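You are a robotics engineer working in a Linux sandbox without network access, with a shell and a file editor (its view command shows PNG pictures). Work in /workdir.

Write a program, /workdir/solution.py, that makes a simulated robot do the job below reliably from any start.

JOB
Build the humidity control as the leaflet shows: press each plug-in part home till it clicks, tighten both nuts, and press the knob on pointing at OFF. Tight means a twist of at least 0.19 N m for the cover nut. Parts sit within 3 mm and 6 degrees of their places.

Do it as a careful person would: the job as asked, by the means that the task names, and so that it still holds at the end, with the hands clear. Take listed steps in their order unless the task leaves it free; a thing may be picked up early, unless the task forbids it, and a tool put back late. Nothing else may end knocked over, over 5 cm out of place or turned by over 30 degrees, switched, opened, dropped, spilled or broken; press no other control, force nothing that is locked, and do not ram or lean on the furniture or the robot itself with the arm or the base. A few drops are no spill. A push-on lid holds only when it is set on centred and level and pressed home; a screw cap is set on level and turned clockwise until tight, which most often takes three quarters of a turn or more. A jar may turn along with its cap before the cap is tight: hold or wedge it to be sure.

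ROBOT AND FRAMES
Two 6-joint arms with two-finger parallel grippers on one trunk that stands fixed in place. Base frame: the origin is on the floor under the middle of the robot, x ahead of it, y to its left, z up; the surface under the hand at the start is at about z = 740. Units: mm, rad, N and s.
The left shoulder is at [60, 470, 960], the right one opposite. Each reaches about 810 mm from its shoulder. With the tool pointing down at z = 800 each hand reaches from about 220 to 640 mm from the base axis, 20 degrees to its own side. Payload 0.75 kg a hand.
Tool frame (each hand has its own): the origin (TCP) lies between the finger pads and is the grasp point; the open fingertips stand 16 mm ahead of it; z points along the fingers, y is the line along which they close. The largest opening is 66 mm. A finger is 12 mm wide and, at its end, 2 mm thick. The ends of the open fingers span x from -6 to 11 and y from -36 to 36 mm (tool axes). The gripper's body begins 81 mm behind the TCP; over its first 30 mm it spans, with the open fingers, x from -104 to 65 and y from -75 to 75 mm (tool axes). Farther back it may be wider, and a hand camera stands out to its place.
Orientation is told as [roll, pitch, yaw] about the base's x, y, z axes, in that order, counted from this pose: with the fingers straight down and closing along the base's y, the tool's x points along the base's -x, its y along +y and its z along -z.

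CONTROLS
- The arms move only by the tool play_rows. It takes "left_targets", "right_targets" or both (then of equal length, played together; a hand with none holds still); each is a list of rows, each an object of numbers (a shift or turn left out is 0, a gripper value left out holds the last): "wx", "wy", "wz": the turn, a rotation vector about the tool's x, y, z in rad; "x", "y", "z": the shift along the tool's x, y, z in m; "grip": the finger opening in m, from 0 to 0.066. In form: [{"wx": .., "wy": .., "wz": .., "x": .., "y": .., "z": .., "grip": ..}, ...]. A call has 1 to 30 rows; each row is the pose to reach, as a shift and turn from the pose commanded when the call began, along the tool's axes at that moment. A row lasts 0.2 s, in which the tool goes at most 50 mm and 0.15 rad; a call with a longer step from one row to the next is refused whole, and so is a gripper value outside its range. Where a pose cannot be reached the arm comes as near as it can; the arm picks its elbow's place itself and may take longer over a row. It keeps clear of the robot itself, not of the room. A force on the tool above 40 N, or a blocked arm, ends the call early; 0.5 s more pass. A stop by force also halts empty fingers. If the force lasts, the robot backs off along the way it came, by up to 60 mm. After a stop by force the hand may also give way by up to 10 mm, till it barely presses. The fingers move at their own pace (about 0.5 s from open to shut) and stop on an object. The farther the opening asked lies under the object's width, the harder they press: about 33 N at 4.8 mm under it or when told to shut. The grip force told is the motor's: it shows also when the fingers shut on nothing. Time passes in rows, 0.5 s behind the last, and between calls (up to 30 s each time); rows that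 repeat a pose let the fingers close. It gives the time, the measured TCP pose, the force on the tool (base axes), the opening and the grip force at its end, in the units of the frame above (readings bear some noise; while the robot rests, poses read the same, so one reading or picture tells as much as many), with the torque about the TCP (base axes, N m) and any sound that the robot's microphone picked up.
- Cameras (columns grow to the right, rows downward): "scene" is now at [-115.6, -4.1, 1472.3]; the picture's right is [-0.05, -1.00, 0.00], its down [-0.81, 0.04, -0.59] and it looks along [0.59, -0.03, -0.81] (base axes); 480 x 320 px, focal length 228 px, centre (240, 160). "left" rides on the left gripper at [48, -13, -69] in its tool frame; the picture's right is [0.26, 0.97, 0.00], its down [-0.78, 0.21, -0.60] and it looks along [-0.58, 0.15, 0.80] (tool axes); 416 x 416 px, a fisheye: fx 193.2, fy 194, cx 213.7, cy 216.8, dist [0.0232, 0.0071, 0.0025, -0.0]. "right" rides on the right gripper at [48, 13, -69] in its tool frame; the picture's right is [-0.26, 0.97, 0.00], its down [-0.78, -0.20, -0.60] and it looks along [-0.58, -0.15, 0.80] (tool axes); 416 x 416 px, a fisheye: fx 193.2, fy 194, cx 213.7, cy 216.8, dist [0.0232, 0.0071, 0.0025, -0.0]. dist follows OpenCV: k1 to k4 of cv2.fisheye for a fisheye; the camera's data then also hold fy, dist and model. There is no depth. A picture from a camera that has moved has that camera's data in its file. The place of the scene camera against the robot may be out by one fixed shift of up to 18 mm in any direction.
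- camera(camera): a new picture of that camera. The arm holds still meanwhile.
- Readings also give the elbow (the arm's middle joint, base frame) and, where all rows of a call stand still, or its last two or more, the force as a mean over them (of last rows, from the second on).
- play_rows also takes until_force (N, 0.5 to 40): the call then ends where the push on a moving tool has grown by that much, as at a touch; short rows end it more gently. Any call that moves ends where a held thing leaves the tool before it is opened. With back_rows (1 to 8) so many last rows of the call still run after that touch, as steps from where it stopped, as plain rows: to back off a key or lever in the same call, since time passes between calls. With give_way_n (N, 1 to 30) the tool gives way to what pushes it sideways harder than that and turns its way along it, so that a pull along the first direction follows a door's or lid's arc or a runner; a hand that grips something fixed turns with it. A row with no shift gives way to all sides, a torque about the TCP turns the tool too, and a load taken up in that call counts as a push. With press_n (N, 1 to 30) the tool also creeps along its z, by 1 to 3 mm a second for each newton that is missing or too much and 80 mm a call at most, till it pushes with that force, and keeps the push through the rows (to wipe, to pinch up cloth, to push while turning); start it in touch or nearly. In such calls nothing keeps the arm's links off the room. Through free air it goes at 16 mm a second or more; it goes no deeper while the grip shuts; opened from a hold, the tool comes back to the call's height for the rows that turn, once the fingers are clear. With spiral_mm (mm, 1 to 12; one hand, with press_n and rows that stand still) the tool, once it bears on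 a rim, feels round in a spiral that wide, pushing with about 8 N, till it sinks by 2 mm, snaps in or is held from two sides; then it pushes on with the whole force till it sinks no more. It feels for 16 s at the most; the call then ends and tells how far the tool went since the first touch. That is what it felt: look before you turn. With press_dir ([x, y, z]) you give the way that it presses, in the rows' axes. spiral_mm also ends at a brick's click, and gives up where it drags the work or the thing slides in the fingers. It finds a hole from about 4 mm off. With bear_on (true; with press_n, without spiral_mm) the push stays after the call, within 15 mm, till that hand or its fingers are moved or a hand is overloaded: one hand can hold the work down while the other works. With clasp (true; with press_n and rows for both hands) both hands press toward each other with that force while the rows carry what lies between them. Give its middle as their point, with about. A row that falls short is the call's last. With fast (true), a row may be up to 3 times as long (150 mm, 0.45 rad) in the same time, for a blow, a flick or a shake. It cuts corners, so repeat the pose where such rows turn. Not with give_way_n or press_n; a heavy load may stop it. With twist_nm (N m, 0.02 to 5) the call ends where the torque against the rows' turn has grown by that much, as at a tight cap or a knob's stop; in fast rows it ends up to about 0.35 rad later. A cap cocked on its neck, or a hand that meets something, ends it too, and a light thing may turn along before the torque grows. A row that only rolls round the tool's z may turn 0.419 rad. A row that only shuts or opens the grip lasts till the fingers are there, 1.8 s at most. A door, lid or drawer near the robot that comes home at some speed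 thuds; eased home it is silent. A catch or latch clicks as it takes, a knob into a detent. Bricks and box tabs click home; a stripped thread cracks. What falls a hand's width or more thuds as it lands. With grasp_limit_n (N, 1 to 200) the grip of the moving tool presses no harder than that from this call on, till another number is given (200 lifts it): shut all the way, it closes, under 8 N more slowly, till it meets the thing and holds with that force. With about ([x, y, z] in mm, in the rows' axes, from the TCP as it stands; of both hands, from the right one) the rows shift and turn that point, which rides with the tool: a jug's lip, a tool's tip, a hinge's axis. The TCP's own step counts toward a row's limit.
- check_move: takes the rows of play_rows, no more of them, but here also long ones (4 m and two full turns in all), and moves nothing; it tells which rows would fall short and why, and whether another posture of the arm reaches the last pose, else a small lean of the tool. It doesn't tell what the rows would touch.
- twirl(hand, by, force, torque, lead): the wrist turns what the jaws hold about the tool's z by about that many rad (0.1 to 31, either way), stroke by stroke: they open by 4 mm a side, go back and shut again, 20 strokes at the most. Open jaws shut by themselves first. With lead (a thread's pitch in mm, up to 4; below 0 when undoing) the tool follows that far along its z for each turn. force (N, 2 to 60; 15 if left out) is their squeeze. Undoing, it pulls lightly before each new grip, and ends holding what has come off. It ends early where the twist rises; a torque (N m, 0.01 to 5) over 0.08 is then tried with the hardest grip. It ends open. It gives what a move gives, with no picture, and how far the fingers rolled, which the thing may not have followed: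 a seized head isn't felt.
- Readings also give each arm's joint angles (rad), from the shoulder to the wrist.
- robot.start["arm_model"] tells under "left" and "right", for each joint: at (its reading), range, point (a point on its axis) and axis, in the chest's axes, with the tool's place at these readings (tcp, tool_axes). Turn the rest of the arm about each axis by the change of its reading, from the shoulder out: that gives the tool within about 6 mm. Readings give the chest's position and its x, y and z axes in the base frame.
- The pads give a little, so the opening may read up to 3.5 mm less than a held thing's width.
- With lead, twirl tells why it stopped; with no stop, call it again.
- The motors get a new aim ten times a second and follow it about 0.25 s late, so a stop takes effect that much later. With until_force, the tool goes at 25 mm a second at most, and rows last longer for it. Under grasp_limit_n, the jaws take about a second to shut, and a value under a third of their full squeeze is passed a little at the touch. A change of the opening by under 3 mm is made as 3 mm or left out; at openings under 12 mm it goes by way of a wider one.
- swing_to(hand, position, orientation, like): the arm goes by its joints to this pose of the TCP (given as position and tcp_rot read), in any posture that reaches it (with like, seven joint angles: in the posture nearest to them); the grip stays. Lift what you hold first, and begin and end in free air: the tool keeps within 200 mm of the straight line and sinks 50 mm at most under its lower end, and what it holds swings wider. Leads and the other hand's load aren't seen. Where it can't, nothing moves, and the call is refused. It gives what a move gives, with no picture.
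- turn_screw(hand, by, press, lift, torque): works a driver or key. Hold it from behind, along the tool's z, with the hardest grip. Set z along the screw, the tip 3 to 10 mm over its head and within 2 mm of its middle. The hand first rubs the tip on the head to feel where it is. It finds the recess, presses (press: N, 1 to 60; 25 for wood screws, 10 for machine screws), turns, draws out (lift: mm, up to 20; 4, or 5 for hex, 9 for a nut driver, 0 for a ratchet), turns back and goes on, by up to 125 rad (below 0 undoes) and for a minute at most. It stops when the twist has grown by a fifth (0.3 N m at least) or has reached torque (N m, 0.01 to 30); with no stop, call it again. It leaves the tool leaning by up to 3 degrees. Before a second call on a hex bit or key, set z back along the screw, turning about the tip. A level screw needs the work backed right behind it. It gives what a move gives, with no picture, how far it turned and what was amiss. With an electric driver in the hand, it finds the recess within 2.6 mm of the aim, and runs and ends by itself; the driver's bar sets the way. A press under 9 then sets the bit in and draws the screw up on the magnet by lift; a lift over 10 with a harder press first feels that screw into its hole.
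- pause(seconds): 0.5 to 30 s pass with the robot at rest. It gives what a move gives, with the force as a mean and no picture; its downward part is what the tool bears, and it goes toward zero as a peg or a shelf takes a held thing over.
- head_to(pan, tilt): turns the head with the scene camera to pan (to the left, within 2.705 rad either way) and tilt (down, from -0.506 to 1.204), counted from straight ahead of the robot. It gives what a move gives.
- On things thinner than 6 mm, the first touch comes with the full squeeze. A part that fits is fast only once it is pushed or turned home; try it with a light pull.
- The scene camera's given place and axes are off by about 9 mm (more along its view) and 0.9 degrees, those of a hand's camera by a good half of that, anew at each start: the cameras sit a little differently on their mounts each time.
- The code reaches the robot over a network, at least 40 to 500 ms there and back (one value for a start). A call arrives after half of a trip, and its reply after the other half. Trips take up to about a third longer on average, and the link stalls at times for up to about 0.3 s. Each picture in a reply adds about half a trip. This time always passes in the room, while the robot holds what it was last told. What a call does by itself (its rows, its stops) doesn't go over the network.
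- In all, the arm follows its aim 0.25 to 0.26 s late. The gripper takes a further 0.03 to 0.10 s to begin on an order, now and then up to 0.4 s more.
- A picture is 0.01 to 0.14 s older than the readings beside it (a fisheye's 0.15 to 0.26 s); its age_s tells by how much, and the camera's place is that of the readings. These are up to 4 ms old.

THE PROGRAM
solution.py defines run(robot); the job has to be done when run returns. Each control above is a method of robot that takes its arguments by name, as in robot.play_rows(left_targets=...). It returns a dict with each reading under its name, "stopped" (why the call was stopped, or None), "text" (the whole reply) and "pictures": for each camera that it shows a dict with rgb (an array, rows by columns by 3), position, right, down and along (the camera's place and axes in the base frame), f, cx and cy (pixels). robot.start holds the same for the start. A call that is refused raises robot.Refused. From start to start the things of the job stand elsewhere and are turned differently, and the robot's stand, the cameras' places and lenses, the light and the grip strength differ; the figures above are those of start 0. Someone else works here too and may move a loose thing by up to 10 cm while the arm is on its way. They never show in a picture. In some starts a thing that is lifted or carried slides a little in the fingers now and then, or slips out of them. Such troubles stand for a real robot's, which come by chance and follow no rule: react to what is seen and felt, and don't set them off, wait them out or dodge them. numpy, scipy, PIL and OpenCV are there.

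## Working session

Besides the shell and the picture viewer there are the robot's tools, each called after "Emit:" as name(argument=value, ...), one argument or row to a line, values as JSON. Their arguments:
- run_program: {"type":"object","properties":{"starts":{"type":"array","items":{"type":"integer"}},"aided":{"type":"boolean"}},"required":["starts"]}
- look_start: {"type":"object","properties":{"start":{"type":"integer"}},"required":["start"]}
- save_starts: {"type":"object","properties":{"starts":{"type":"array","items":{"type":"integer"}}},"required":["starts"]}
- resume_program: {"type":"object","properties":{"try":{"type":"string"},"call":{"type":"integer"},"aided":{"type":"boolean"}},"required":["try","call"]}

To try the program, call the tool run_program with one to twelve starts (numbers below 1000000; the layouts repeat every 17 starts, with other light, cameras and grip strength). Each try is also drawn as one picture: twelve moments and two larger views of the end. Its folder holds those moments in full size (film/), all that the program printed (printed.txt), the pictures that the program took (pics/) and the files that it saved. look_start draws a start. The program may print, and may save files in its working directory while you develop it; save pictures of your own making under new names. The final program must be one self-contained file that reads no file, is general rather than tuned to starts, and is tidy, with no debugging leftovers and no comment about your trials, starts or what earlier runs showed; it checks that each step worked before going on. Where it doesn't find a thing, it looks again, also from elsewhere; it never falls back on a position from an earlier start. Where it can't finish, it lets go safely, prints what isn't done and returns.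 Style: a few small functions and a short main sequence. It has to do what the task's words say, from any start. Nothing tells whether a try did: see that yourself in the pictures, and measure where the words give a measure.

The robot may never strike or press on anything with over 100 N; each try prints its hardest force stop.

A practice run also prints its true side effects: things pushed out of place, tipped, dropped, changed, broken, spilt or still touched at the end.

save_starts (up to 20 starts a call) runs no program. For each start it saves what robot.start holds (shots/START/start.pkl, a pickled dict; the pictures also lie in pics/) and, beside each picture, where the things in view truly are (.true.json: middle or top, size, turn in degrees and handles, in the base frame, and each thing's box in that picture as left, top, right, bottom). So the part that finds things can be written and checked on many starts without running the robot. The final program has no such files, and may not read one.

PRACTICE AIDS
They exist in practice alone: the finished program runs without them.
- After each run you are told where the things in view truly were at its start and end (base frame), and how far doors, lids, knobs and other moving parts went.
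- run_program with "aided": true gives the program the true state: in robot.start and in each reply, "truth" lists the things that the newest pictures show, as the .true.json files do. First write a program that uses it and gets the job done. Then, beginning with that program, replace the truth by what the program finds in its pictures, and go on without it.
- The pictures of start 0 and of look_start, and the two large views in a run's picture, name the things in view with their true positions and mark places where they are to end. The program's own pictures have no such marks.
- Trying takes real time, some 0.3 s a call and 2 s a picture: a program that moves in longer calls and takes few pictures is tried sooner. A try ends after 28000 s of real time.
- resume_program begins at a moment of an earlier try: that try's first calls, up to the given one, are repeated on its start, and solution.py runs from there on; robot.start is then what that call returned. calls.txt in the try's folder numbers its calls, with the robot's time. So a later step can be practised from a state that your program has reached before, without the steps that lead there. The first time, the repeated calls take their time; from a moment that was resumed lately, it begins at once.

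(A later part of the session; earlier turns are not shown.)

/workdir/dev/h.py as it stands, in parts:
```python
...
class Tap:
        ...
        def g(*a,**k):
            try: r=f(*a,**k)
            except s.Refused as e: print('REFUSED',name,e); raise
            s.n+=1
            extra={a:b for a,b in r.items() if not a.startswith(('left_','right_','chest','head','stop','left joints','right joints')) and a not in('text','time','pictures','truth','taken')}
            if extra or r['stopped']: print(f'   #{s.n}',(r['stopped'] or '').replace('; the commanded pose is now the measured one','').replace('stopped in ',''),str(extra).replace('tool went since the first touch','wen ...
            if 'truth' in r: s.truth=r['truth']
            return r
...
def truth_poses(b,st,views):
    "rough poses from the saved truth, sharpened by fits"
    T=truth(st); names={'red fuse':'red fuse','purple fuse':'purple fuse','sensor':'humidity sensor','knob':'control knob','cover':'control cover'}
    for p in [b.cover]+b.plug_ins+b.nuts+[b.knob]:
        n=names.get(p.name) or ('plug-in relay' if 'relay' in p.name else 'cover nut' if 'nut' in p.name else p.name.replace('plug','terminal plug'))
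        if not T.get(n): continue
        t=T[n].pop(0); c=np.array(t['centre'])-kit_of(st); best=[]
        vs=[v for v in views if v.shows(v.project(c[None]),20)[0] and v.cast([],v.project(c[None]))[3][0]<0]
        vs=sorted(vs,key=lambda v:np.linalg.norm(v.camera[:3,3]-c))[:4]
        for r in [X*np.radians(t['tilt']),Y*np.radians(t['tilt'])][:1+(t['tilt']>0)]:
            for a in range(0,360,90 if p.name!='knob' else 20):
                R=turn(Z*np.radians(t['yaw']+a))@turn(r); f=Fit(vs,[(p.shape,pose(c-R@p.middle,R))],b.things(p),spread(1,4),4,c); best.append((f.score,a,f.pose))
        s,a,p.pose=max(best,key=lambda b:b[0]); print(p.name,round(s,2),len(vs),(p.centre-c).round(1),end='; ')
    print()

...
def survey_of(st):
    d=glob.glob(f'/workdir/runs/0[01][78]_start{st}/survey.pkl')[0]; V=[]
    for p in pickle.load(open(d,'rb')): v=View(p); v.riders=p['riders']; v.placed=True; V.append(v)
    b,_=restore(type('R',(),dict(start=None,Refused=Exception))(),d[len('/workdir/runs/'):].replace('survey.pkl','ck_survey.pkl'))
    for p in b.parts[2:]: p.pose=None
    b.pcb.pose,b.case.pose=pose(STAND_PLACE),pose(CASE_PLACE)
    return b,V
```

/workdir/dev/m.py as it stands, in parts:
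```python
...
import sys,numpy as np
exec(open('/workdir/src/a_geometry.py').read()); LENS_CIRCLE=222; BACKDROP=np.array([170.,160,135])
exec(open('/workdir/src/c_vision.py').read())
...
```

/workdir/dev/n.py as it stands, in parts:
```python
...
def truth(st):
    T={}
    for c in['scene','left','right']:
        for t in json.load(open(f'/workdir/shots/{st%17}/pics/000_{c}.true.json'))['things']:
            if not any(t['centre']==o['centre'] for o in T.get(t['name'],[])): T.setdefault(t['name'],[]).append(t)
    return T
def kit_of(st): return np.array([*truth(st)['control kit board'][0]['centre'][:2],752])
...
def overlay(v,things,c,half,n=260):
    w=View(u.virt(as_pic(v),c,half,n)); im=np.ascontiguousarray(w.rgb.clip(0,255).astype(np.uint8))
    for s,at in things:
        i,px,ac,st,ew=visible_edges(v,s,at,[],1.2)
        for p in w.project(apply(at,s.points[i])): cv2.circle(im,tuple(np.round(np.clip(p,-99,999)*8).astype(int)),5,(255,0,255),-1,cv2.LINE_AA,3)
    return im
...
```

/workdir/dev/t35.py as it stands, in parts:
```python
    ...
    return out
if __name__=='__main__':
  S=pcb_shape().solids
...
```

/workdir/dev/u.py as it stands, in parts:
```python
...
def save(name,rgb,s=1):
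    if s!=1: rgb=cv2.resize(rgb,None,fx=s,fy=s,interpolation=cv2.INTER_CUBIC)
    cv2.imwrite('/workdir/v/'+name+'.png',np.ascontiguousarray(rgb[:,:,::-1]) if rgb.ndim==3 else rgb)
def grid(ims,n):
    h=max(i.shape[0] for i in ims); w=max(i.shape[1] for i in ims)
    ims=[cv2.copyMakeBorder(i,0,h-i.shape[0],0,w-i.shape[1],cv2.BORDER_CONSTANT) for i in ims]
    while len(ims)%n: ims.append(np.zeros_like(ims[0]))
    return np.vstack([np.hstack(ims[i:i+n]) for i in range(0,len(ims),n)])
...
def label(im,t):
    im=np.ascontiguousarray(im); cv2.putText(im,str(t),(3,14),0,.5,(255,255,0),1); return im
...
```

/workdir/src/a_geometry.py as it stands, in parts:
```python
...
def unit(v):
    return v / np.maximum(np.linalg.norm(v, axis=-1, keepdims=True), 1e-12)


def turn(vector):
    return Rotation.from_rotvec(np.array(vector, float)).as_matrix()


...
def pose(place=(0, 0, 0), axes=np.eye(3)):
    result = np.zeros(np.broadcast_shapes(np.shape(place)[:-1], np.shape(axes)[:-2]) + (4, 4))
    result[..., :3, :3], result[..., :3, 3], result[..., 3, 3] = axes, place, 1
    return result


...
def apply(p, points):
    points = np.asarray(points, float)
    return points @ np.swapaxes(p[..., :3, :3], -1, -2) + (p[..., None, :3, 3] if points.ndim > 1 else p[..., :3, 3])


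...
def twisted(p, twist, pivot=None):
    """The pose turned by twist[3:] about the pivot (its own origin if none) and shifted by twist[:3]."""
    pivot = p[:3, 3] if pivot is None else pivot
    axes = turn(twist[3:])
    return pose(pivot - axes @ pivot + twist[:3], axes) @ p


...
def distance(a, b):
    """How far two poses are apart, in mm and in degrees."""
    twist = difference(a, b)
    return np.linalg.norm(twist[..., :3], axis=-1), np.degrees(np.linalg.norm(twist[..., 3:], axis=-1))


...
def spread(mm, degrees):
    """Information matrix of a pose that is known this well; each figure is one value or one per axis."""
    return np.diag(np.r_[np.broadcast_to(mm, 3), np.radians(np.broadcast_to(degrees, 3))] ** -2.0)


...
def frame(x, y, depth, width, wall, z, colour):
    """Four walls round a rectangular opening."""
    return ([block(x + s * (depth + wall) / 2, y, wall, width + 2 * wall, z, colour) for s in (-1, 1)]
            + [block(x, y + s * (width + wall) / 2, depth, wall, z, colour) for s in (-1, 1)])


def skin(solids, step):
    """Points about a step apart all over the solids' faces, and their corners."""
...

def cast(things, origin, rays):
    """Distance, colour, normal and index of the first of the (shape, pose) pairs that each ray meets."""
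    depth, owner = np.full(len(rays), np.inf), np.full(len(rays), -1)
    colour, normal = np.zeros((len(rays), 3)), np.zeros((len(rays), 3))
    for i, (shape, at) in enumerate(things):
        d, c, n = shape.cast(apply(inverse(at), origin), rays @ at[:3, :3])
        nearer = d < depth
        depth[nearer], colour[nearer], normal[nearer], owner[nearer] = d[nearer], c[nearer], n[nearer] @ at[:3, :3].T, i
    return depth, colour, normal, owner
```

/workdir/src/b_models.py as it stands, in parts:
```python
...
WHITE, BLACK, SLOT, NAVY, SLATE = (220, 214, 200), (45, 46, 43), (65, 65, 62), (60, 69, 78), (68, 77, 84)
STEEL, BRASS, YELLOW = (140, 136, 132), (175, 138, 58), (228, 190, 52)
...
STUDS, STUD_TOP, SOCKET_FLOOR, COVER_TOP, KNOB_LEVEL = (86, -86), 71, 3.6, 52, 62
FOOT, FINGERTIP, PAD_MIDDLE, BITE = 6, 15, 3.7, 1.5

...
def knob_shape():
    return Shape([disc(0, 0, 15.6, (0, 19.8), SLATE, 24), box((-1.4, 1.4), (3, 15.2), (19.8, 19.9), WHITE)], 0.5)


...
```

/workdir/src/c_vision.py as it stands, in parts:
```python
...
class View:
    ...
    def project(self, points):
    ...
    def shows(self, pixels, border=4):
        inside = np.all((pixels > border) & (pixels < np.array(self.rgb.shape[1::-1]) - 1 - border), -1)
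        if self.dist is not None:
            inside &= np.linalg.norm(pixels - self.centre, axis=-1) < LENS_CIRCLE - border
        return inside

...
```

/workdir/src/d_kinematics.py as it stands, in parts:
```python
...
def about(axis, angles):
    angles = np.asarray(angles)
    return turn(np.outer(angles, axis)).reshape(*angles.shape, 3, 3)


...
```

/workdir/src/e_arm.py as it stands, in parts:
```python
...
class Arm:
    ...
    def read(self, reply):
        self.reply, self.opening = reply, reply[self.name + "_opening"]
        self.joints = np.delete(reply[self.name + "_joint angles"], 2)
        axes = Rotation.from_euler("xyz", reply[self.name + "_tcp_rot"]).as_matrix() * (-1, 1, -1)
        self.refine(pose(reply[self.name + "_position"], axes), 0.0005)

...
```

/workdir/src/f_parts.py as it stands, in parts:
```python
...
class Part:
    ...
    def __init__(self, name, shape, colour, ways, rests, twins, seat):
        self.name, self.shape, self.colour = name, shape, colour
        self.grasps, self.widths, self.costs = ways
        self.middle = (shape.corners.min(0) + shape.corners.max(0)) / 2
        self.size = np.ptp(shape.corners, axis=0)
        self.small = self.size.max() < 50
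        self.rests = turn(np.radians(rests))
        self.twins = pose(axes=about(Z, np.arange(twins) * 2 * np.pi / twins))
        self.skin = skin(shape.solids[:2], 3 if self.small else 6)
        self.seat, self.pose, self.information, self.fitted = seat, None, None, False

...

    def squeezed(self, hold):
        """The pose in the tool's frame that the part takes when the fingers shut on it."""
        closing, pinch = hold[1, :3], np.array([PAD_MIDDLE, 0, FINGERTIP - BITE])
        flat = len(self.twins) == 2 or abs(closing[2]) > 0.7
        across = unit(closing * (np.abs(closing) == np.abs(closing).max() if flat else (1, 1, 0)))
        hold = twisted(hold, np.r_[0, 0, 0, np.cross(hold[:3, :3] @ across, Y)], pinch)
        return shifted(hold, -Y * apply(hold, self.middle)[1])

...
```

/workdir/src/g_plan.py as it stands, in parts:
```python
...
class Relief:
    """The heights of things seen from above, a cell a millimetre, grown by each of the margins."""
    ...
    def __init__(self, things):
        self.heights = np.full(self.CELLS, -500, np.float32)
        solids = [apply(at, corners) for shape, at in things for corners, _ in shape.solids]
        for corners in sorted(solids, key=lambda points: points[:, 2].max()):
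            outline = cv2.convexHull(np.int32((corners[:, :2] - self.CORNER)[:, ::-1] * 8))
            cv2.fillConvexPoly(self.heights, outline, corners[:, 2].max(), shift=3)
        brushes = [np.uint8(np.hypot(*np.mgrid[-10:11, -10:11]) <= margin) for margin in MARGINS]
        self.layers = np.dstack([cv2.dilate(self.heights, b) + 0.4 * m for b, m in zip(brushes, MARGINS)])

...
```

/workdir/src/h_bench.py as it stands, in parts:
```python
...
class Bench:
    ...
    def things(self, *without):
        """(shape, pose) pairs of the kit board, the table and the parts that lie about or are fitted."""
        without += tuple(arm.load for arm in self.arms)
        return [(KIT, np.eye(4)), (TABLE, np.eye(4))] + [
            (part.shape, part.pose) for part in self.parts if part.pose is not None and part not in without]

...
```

View /workdir/v/a.png

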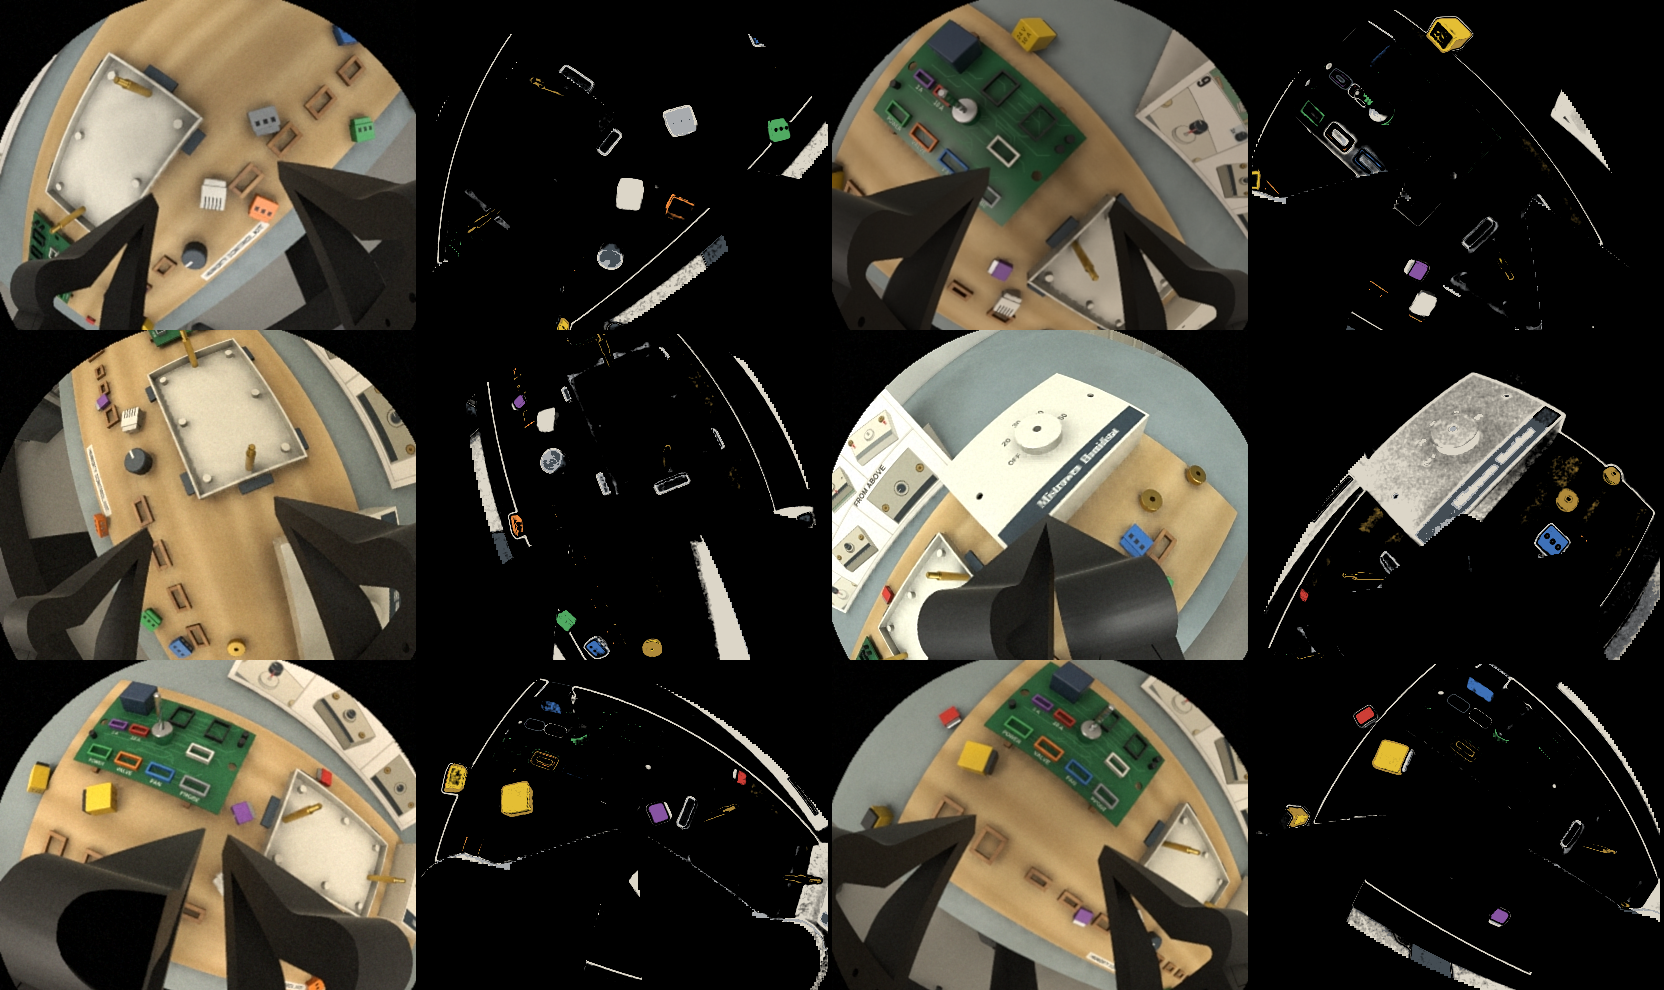

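```bash
cd /workdir; git init -q 2>/dev/null; git add src dev/*.py >/dev/null 2>&1; git commit -qm "before search" >/dev/null 2>&1
git mv src/h_bench.py src/i_bench.py 2>/dev/null || mv src/h_bench.py src/i_bench.py
cat > src/h_search.py <<'E'


# ---------------------------------------------------------------- finding a part in pictures

STRONG_COLOURS = (RED, PURPLE, GREEN, ORANGE, BLUE, YELLOW, BRASS)


def mismatch(rgb, colour, gain, sheen=3):
    """How far each pixel is from that colour in any light, shade or sheen, in steps that can just be told."""
    shade = np.geomspace(0.3, 1.35, 22)[:, None]
    warm = np.array([1.1, 1, 0.86]) ** np.clip((0.85 - shade) * 3, 0, 1.5)
    tones = np.vstack([colour * shade, colour * shade * warm] + [colour * shade[13:20] + 15 * k for k in range(1, sheen + 1)])
    tones, seen = (np.float32(np.log(a + 40)) for a in (np.minimum(tones * gain, 255), rgb))
    tones, seen = (a - 0.7 * a.mean(-1, keepdims=True) for a in (tones, seen))
    squares = (np.sum(tones ** 2, 1) - 2 * seen @ tones.T).min(-1) + np.sum(seen ** 2, -1)
    return np.sqrt(np.maximum(squares, 0)) / 0.025


class Novelty:
    """Where a view shows a colour that the known things do not explain."""

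    def __init__(self, view, things):
        self.view, self.maps = view, {}
        rows, columns = view.rgb.shape[:2]
        pixels = np.mgrid[0.5:columns:2, 0.5:rows:2].T.reshape(-1, 2)
        depth, colour, _, owner = view.cast(things, pixels)
        depth = np.where(view.shows(pixels) & (owner < len(things)), np.minimum(depth, 2000), 0)
        places = view.camera[:3, 3] + view.rays(pixels) * depth[:, None]
        known = (depth > 0) & (owner >= 0) & (np.abs(places[:, 0]) < LEAFLET_FROM)
        self.depth = self._enlarged(depth)
        wood = self._enlarged(known & np.all(colour == WOOD, 1)) > 0
        self.gain = np.median(view.smooth[wood], 0) / WOOD
        self.expected = np.full((rows, columns), 9, np.float32)
        areas = [(tone, known & np.all(colour == tone, 1)) for tone in np.unique(colour[known], axis=0)]
        for tone, area in areas + [(tone, ~known) for tone in (WHITE, GREY, SLATE, TABLE_GREY)]:
            area = cv2.dilate(self._enlarged(area), np.ones((3, 3))) > 0
            self.expected[area] = np.minimum(self.expected[area], mismatch(view.smooth[area], tone, self.gain, 1))
        self.rival = np.min([mismatch(view.smooth, tone, self.gain) for tone in STRONG_COLOURS + (WHITE, GREY)], 0) + 2

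    def _enlarged(self, values):
        return np.float32(values).reshape(len(self.view.rgb) // 2, -1).repeat(2, 0).repeat(2, 1)

    def evidence(self, colour, pixels, distances):
        """For (1) and against (-1) there being something of that colour at these pixels; 0 where it is hidden."""
        if colour not in self.maps:
            lead = np.minimum(self.expected, self.rival) - mismatch(self.view.smooth, colour, self.gain)
            self.maps[colour] = np.int8(np.clip(lead * 50, -100, 100))
        column, row = np.moveaxis(np.clip(np.int32(pixels + 0.5), 0, np.array(self.depth.shape[::-1]) - 1), -1, 0)
        seen = self.depth[row, column] > distances - 5
        return self.maps[colour][row, column] * seen / 100, seen

    def at(self, colour, points):
        return self.evidence(colour, self.view.project(points), np.linalg.norm(points - self.view.camera[:3, 3], axis=-1))

    def covered(self, part, poses):
        """The evidence summed over the part's outline (mm2) in each of some neighbouring poses."""
        middle = apply(poses, part.middle).mean(0)
        sight = middle - self.view.camera[:3, 3]
        pixel = self.view.project(middle)
        lens = np.c_[(self.view.project(middle + np.eye(3)) - pixel), unit(sight)]
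        origins, axes = np.float32((poses[:, :3, 3] - middle) @ lens), np.float32(poses[:, :3, :3].transpose(0, 2, 1) @ lens)
        total = 0
        for colour, points, areas in part.facets:
            placed = points @ axes + origins[:, None]
            if not part.small:
                placed[..., :2] = self.view.project(apply(poses, points)) - pixel
            evidence, _ = self.evidence(colour, placed[..., :2] + pixel, placed[..., 2] + np.linalg.norm(sight))
            total = total + np.sum(evidence * np.maximum(-axes[:, :, 2] @ areas.T, 0), 1)
        return total


def likely_places(part, novelties, ground, count):
    """Where the most of the part's colour shows from all sides."""
    x, y = np.mgrid[-236:216:4, -500:501:4]
    points = np.stack([x, y, 0 * x], -1).astype(float)
    points[..., 2] = ground.heights[ground.cells(points)] + 0.6 * part.size.min()
    evidence, seen = np.sum([novelty.at(part.colour, points) for novelty in novelties], 0)
    heat = cv2.GaussianBlur(evidence / (seen + 0.7), (0, 0), np.median(part.size) / 20)
    for _ in range(count):
        best = points.reshape(-1, 3)[heat.argmax()]
        if heat.max() > 0.05:
            yield best
        heat[np.linalg.norm(points[..., :2] - best[:2], axis=-1) < part.size.max() * 0.7] = -1


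def lying(part, axes, places, ground):
    """Poses with these axes and middles, lowered to the ground, and how far (mm) each would still topple."""
    arms = np.float32(part.skin[::1 + len(part.skin) // 200] - part.middle) @ np.float32(axes.transpose(0, 2, 1))
    gaps = arms[..., 2] - ground.trimmed[ground.cells(arms + places[:, None])]
    middles = np.c_[places[:, :2], -gaps.min(1)]
    gaps -= gaps.min(1, keepdims=True)
    sides = np.float32(about(Z, np.arange(8) * np.pi / 4)[:, 0])
    loose = np.max([np.where(arms @ side > -1, gaps, 99).min(1) for side in sides], 0)
    return pose(middles - axes @ part.middle, axes), loose


def likely_poses(part, novelties, ground, place):
    """The best few distinct poses near a place by their outline, bred from many."""
    random, size = np.random.default_rng(0), np.median(part.size)
    axes = (about(Z, np.radians(np.arange(0, 360, 10)))[:, None] @ part.rests).reshape(-1, 3, 3)
    axes = np.concatenate([axes] * 8 + [Rotation.random(1500, random_state=0).as_matrix()] * part.small)
    places = place + random.normal(0, size / 6, (len(axes), 3))
    for scale in (1, 0.8, 0.6, 0.4, 0):
        poses, loose = lying(part, axes, places, ground)
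        scores = outline_scores(part, novelties, poses) - 0.02 * loose
        best = distinct(part, poses[np.argsort(-scores)[:400]], 12 if scale else 5)
        brood = np.repeat(best, 70, 0)
        changes = random.normal(0, scale, (len(brood), 6)) * (np.arange(len(brood)) % 70 > 0)[:, None]
        changes[::2, 3:5] = 0
        axes = turn(changes[:, 3:] * (0.2 * part.small, 0.2 * part.small, 0.2)) @ brood[:, :3, :3]
        places = apply(brood, part.middle) + changes[:, :3] * size / 12
    return best


def outline_scores(part, novelties, poses):
    area = np.sum([np.linalg.norm(areas, axis=1).sum() for _, _, areas in part.facets]) / 4
    return np.mean([novelty.covered(part, poses) for novelty in novelties], 0) / area


def distinct(part, poses, count):
    """The first few of the poses that are turned well apart."""
    chosen = []
    while len(poses) and len(chosen) < count:
        chosen.append(poses[0])
        alike = np.einsum("nij,kij->nk", poses[:, :3, :3], (poses[0] @ part.twins)[:, :3, :3]).max(1)
        poses = poses[alike < 1 + 2 * np.cos(0.45)]
    return np.array(chosen)


def sharpened(part, at, views, others, ground):
    """An edge fit from a rough pose; what lies about flat on level ground is taken to lie flat."""
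    middle = apply(at, part.middle)
    prior = spread(2, 6) if part.small else spread(6, 3)
    fit = Fit(views, [(part.shape, at)], others, prior, 6 if part.small else 14, middle, 1.5 if part.small else 4)
    up = fit.pose[2, :3]
    axes = turn(np.cross(fit.pose[:3, :3] @ unit(up * (np.abs(up) == np.abs(up).max())), Z)) @ fit.pose[:3, :3]
    [flat], [loose] = lying(part, axes[None], apply(fit.pose, part.middle)[None], ground)
    if loose < 0.5 and np.abs(up).max() > np.cos(0.25):
        flat_prior = spread((1.5, 1.5, 0.3), (0.3, 0.3, 5))
        flat_fit = Fit(views, [(part.shape, flat)], others, flat_prior, 4, middle, 1.5 if part.small else 4)
        if flat_fit.score > fit.score - 0.05:
            fit, prior = flat_fit, flat_prior
    fit.information = fit.information + prior
    return fit


def detect(part, novelties, others, places=None):
    """The best fit of the part to what is new in the views (None if nothing is like it), with its merit."""
    ground, fits = Relief(others), []
    for place in likely_places(part, novelties, ground, 3) if places is None else places:
        near = sorted((n for n in novelties if n.at(part.colour, place + 6 * Z)[1]),
                      key=lambda n: np.linalg.norm(n.view.camera[:3, 3] - place))[:5]
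        for at in likely_poses(part, near, ground, place) if near else []:
            if outline_scores(part, near, at[None])[0] > max([0.1] + [0.6 * fit.outline for fit in fits]):
                fit = sharpened(part, at, [n.view for n in near], others, ground)
                fit.outline = outline_scores(part, near, fit.pose[None])[0]
                fit.merit, fit.views = fit.score + 0.5 * fit.outline, [n.view for n in near]
                fits.append(fit)
    return sorted(fits, key=lambda fit: -fit.merit)
E
python - <<'E'
s=open('/workdir/src/g_plan.py').read()
s=s.replace("""        brushes = [""","""        self.trimmed = cv2.erode(self.heights, np.ones((3, 3)))
        brushes = [""")
open('/workdir/src/g_plan.py','w').write(s)
s=open('/workdir/src/f_parts.py').read()
s=s.replace("""        self.seat, self.pose,""","""        self.facets = shape.facets(self.size.max() / 7 if self.small else 12)
        self.seat, self.pose,""")
open('/workdir/src/f_parts.py','w').write(s)
s=open('/workdir/src/a_geometry.py').read()
s=s.replace('''

def cast(things''','''
    def facets(self, step):
        """For each colour of the surface: points about a step apart, and the area that each stands for, as a normal."""
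        low, high, found = self.corners.min(0), self.corners.max(0), []
        counts = np.ceil((high - low) / step).astype(int)
        cells = low + (np.indices(counts).reshape(3, -1).T + 0.5) * (high - low) / counts
        for axis, side in itertools.product(range(3), (-1, 1)):
            origin = (low + high) / 2 + side * 3000 * np.eye(3)[axis]
            rays = unit(cells[cells[:, axis] == cells[0, axis]] - origin)
            depth, colour, normal = self.cast(origin, rays)
            area = np.prod(np.delete((high - low) / counts, axis)) * np.abs(normal[:, [axis]])
            found.append(np.c_[colour, origin + rays * np.minimum(depth, 1e4)[:, None], normal * area][np.isfinite(depth)])
        colours, points, areas = np.split(np.float32(np.vstack(found)), 3, 1)
        return [(tuple(c), points[np.all(colours == c, 1)], areas[np.all(colours == c, 1)])
                for c in np.unique(colours, axis=0).astype(int).tolist() if tuple(c) != SLOT]


def cast(things''',1)
open('/workdir/src/a_geometry.py','w').write(s)
E
cd dev; cat > t36.py <<'E'
from h import *
NAMES={'sensor':'humidity sensor','knob':'control knob','cover':'control cover'}
def tname(p): return NAMES.get(p.name) or ('plug-in relay' if 'relay' in p.name else 'cover nut' if 'nut' in p.name else p.name.replace('plug','terminal plug'))
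def job(st):
    cv2.setNumThreads(1)
    b,V=survey_of(st); T=truth(st); ims=[]; t=time.time(); out=f'{st}: '; poses={}
    for group in ([b.cover],[b.knob]+b.plug_ins+b.nuts):
        nov=[Novelty(v,b.things()) for v in V]
        for p in group:
            fits=detect(p,nov,b.things(p))
            if not fits: out+=f'{p.name} NONE; '; ims.append(np.zeros((120,120,3),np.uint8)); continue
            f=fits[0]; p.pose,p.information=f.pose,f.information; poses[p.name]=(f.pose,f.information)
            e=min([np.linalg.norm(np.array(x['centre'])-kit_of(st)-p.centre) for x in T.get(tname(p),[])],default=99)
            rest=[g.merit for g in fits if len(distinct(p,np.array([f.pose,g.pose]),2))>1 or distance(f.pose,g.pose)[0]>20]
            gap=f.merit-max(rest,default=0); up=np.degrees(np.arccos(np.abs(f.pose[2,:3]).max()))
            if e>1.8 or f.score<.55 or f.outline<.5 or gap<.07 or up>3: out+=f'{p.name} e{e:.1f} s{f.score:.2f} o{f.outline:.2f} gap{gap:.2f} t{up:.0f}; '
            ims.append(label(overlay(f.views[0],[(p.shape,p.pose)],p.centre,30 if p.small else 150,120),st))
            for n in nov: n.maps={}
    pickle.dump(poses,open(f'poses_{st}.pkl','wb'))
    return out+f'{time.time()-t:.0f}s',ims
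if __name__=='__main__':
    from multiprocessing import Pool
    ims=[]
    for o,i in Pool(2).imap(job,[int(a) for a in sys.argv[1:]] or range(17)): print(o); ims+=i
    save('a',grid(ims,13))
E
OMP_NUM_THREADS=1 OPENBLAS_NUM_THREADS=1 python t36.py 0 1 7 9
```

```text
multiprocessing.pool.RemoteTraceback: 
"""
Traceback (most recent call last):
  File "/workdir/dev/t36.py", line 10, in job
    fits=detect(p,nov,b.things(p))
  File "/workdir/src/h_search.py", line 153, in detect
    for at in likely_poses(part, near, ground, place) if near else []:
              ~~~~~~~~~~~~^^^^^^^^^^^^^^^^^^^^^^^^^^^
  File "/workdir/src/h_search.py", line 101, in likely_poses
    axes = np.concatenate([axes] * 8 + [Rotation.random(1500, random_state=0).as_matrix()] * part.small)
                                       ~~~~~~~~~~~~~~~~~~~~~~~~~~~~~~~~~~~~~~~~~~~~~~~~~~~~^~~~~~~~~~~~
TypeError: can't multiply sequence by non-int of type 'numpy.bool'
"""

The above exception was the direct cause of the following exception:

Traceback (most recent call last):
  File "/workdir/dev/t36.py", line 24, in <module>
    for o,i in Pool(2).imap(job,[int(a) for a in sys.argv[1:]] or range(17)): print(o); ims+=i
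               ~~~~~~~~~~~~^^^^^^^^^^^^^^^^^^^^^^^^^^^^^^^^^^^^^^^^^^^^^^^^^
TypeError: can't multiply sequence by non-int of type 'numpy.bool'
```

```bash
cd /workdir; sed -i 's/self.small = self.size.max() < 50/self.small = bool(self.size.max() < 50)/' src/f_parts.py; cd dev; export OMP_NUM_THREADS=1 OPENBLAS_NUM_THREADS=1; python t36.py 0 1 7 9
```

```text
0: cover e1.1 s0.73 o0.37 gap0.36 t4; knob e0.3 s0.86 o0.43 gap0.41 t0; purple fuse e0.4 s0.80 o0.46 gap0.30 t0; second relay e0.4 s0.75 o0.40 gap0.13 t0; left nut e0.8 s0.74 o0.69 gap0.02 t0; 37s
1: cover e0.8 s0.77 o0.57 gap0.39 t5; knob e0.3 s0.86 o0.49 gap0.40 t0; second relay e0.6 s0.80 o0.45 gap0.21 t0; orange plug e0.7 s0.83 o0.68 gap0.31 t31; left nut e0.9 s0.75 o0.69 gap0.07 t0; 38s
7: knob e0.9 s0.46 o0.46 gap0.03 t18; red fuse e0.4 s0.69 o0.68 gap0.03 t0; second relay NONE; orange plug e0.7 s0.78 o0.67 gap0.23 t37; right nut e3.4 s0.50 o0.50 gap0.15 t9; 40s
9: knob e0.4 s0.88 o0.46 gap0.03 t0; second relay e0.5 s0.81 o0.43 gap0.20 t0; left nut e208.7 s0.86 o0.69 gap0.23 t0; right nut e0.7 s0.75 o0.46 gap0.18 t0; 41s
```

View /workdir/v/a.png

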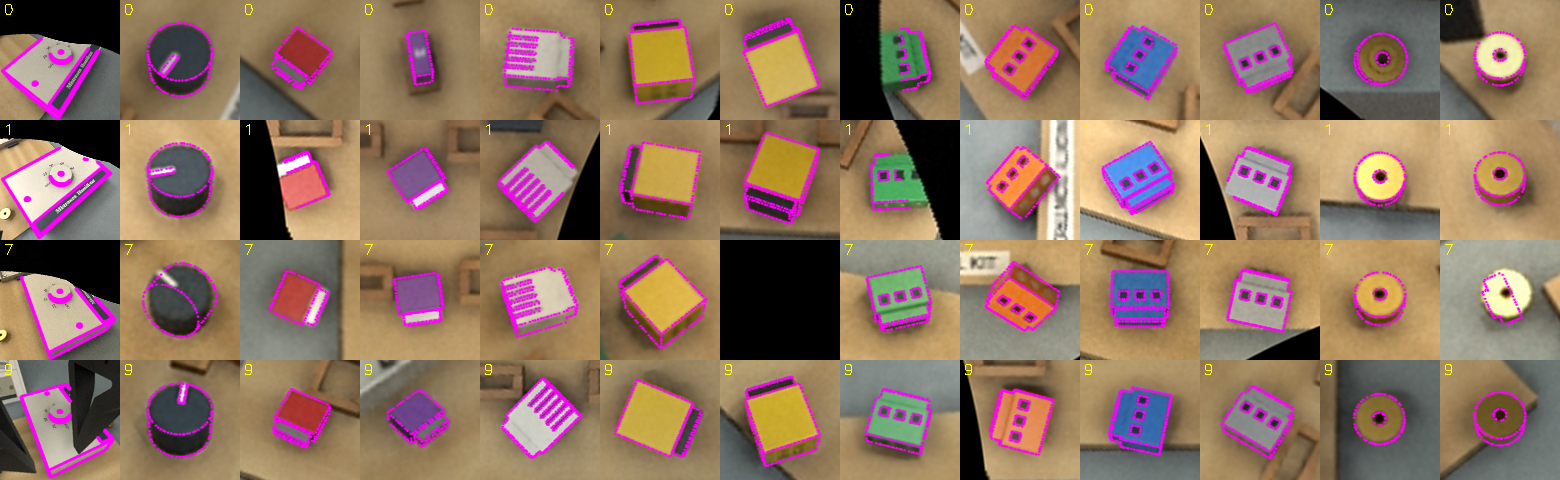

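```bash
cd /workdir; python - <<'E'
s=open('/workdir/src/h_search.py').read()
s=s.replace("""    shade = np.geomspace(0.3, 1.35, 22)[:, None]
    warm""","""    shade = 0.3 * 1.075 ** np.arange(33 if tuple(colour) in (BRASS, STEEL) else 22)[:, None]
    warm""")
s=s.replace("""    def evidence(""","""    def claim(self, part):
        \"\"\"Leave out what a part that has been found covers.\"\"\"
        outline = cv2.convexHull(np.int32(self.view.project(apply(part.pose, part.shape.corners))))
        cv2.fillConvexPoly(self.depth, outline, 0)

    def evidence(""")
s=s.replace("""        alike = np.einsum("nij,kij->nk", poses[:, :3, :3], (poses[0] @ part.twins)[:, :3, :3]).max(1)
        poses = poses[alike < 1 + 2 * np.cos(0.45)]
""","""        traces = np.einsum("nij,kij->nk", poses[:, :3, :3], (poses[0] @ part.twins)[:, :3, :3]).max(1)
        poses = poses[(poses[:, :3, 2] @ poses[0, :3, 2] if part.round else (traces - 1) / 2) < np.cos(0.45)]
""")
s=s.replace('''def sharpened(''','''def pointing(at, views):
    """The knob's pose turned to where its white pointer shows."""
    poses = at @ pose(axes=about(Z, np.radians(np.arange(360))))
    line = apply(poses, [(x, y, KNOB_HEIGHT) for x in (-0.8, 0, 0.8) for y in range(6, 14)])
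    facing = [view for view in views if at[:3, 2] @ unit(view.camera[:3, 3] - at[:3, 3]) > 0.3]
    brightness = sum(np.sqrt(view.colours(view.project(line)).sum(2)).mean(1) for view in facing)
    return poses[np.argmax(brightness)]


def sharpened(''')
s=s.replace("""    up = fit.pose[2, :3]
    axes = turn(np.cross(fit.pose[:3, :3] @ unit(up * (np.abs(up) == np.abs(up).max())), Z)) @ fit.pose[:3, :3]
    [flat], [loose] = lying(part, axes[None], apply(fit.pose, part.middle)[None], ground)
    if loose < 0.5 and np.abs(up).max() > np.cos(0.25):
""","""    if part.name == "knob":
        fit.pose = pointing(fit.pose, views)
    lean = np.cross(fit.pose[:3, :3] @ part.face(fit.pose[2, :3]), Z)
    [flat], [loose] = lying(part, turn([lean]) @ fit.pose[:3, :3], apply(fit.pose, part.middle)[None], ground)
    if loose < 0.5 and np.linalg.norm(lean) < 0.25:
""")
open('/workdir/src/h_search.py','w').write(s)
s=open('/workdir/src/f_parts.py').read()
s=s.replace("""        closing, pinch = hold[1, :3], np.array([PAD_MIDDLE, 0, FINGERTIP - BITE])
        flat = len(self.twins) == 2 or abs(closing[2]) > 0.7
        across = unit(closing * (np.abs(closing) == np.abs(closing).max() if flat else (1, 1, 0)))
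        hold = twisted(hold, np.r_[0, 0, 0, np.cross(hold[:3, :3] @ across, Y)], pinch)
""","""        pinch = np.array([PAD_MIDDLE, 0, FINGERTIP - BITE])
        hold = twisted(hold, np.r_[0, 0, 0, np.cross(hold[:3, :3] @ self.face(hold[1, :3]), Y)], pinch)
""")
s=s.replace('''    def squeezed(''','''    def face(self, direction):
        """The normal of the part's side that is nearest to a direction, both in its own frame."""
        flat = len(self.twins) == 2 or abs(direction[2]) > 0.7
        return unit(direction * (np.abs(direction) == np.abs(direction).max() if flat else (1, 1, 0)))

    def squeezed(''')
s=s.replace("""        self.rests = turn""","""        self.round = self.small and twins != 2
        self.rests = turn""")
open('/workdir/src/f_parts.py','w').write(s)
s=open('/workdir/src/b_models.py').read()
s=s.replace("(0, 19.8), SLATE, 24), box((-1.4, 1.4), (3, 15.2), (19.8, 19.9), WHITE)], 0.5)","(0, KNOB_HEIGHT), SLATE, 24),\n                  box((-1.4, 1.4), (3, 15.2), (KNOB_HEIGHT, KNOB_HEIGHT + 0.1), WHITE)], 0.5)")
s=s.replace("FOOT, FINGERTIP, PAD_MIDDLE, BITE = 6, 15, 3.7, 1.5","KNOB_HEIGHT, FOOT, FINGERTIP, PAD_MIDDLE, BITE = 19.8, 6, 15, 3.7, 1.5")
open('/workdir/src/b_models.py','w').write(s)
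s=open('/workdir/dev/t36.py').read()
s=s.replace("for n in nov: n.maps={}","for n in nov: n.maps={}; n.claim(p)").replace("f.outline<.5","f.outline<.35")
open('/workdir/dev/t36.py','w').write(s)
E
cd dev; export OMP_NUM_THREADS=1 OPENBLAS_NUM_THREADS=1; timeout 570 python t36.py
```

```text
0: cover e1.1 s0.73 o0.37 gap0.36 t4; left nut e1.0 s0.78 o0.75 gap0.01 t0; 41s
1: cover e0.8 s0.77 o0.49 gap0.38 t5; orange plug e0.7 s0.83 o0.68 gap0.31 t31; left nut e0.6 s0.76 o0.86 gap0.05 t0; 40s
2: first relay e0.3 s0.80 o0.39 gap0.03 t0; left nut e0.8 s0.73 o0.88 gap0.03 t0; 44s
3: sensor e1.1 s0.73 o1.11 gap0.29 t3; right nut e0.5 s0.80 o0.55 gap0.16 t31; 47s
4: second relay e2.1 s0.79 o0.32 gap0.27 t28; orange plug e0.8 s0.79 o0.96 gap0.05 t0; left nut e0.5 s0.69 o0.72 gap0.04 t0; 48s
5: cover e1.0 s0.81 o0.71 gap0.48 t5; knob e0.4 s0.83 o0.48 gap0.05 t0; first relay e0.6 s0.76 o0.49 gap0.06 t0; second relay e0.8 s0.80 o0.30 gap0.24 t0; green plug e0.3 s0.69 o0.84 gap0.14 t35; left nut e0.8 s0.71 o0.91 gap0.05 t0; 44s
6: second relay e0.6 s0.83 o0.12 gap0.18 t0; left nut e0.8 s0.70 o0.74 gap0.02 t0; 51s
7: red fuse e0.4 s0.68 o0.70 gap0.05 t0; second relay NONE; orange plug e0.7 s0.78 o0.67 gap0.24 t37; 45s
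8: knob e0.4 s0.85 o0.29 gap0.35 t0; red fuse e2.0 s0.70 o0.40 gap0.09 t34; second relay e0.4 s0.72 o0.34 gap0.19 t0; right nut e0.4 s0.76 o0.40 gap0.08 t4; 46s
9: knob e0.4 s0.88 o0.45 gap0.04 t0; left nut e208.7 s0.86 o0.69 gap0.08 t0; 46s
10: second relay e0.5 s0.77 o0.23 gap0.19 t0; 44s
11: knob e0.4 s0.83 o0.57 gap0.02 t0; second relay e0.4 s0.78 o0.22 gap0.18 t0; blue plug e0.4 s0.75 o0.79 gap0.07 t0; left nut e0.9 s0.79 o0.91 gap0.07 t0; 45s
12: second relay e0.7 s0.81 o0.28 gap0.28 t0; 45s
13: red fuse e1.1 s0.78 o0.77 gap1.16 t6; second relay e0.5 s0.65 o0.52 gap0.24 t38; green plug e0.9 s0.69 o0.91 gap0.01 t26; 44s
14: knob e0.2 s0.87 o0.49 gap0.03 t0; second relay e0.5 s0.80 o0.33 gap0.26 t0; left nut e0.1 s0.81 o0.64 gap0.06 t33; 42s
15: red fuse e1.1 s0.69 o0.24 gap0.01 t0; first relay e1.3 s0.80 o0.67 gap0.15 t37; left nut e0.6 s0.74 o0.84 gap0.01 t0; 46s
16: first relay e0.5 s0.86 o0.67 gap0.05 t0; grey plug e0.4 s0.81 o0.73 gap0.07 t0; left nut e1.2 s0.80 o0.65 gap0.03 t20; 41s
```

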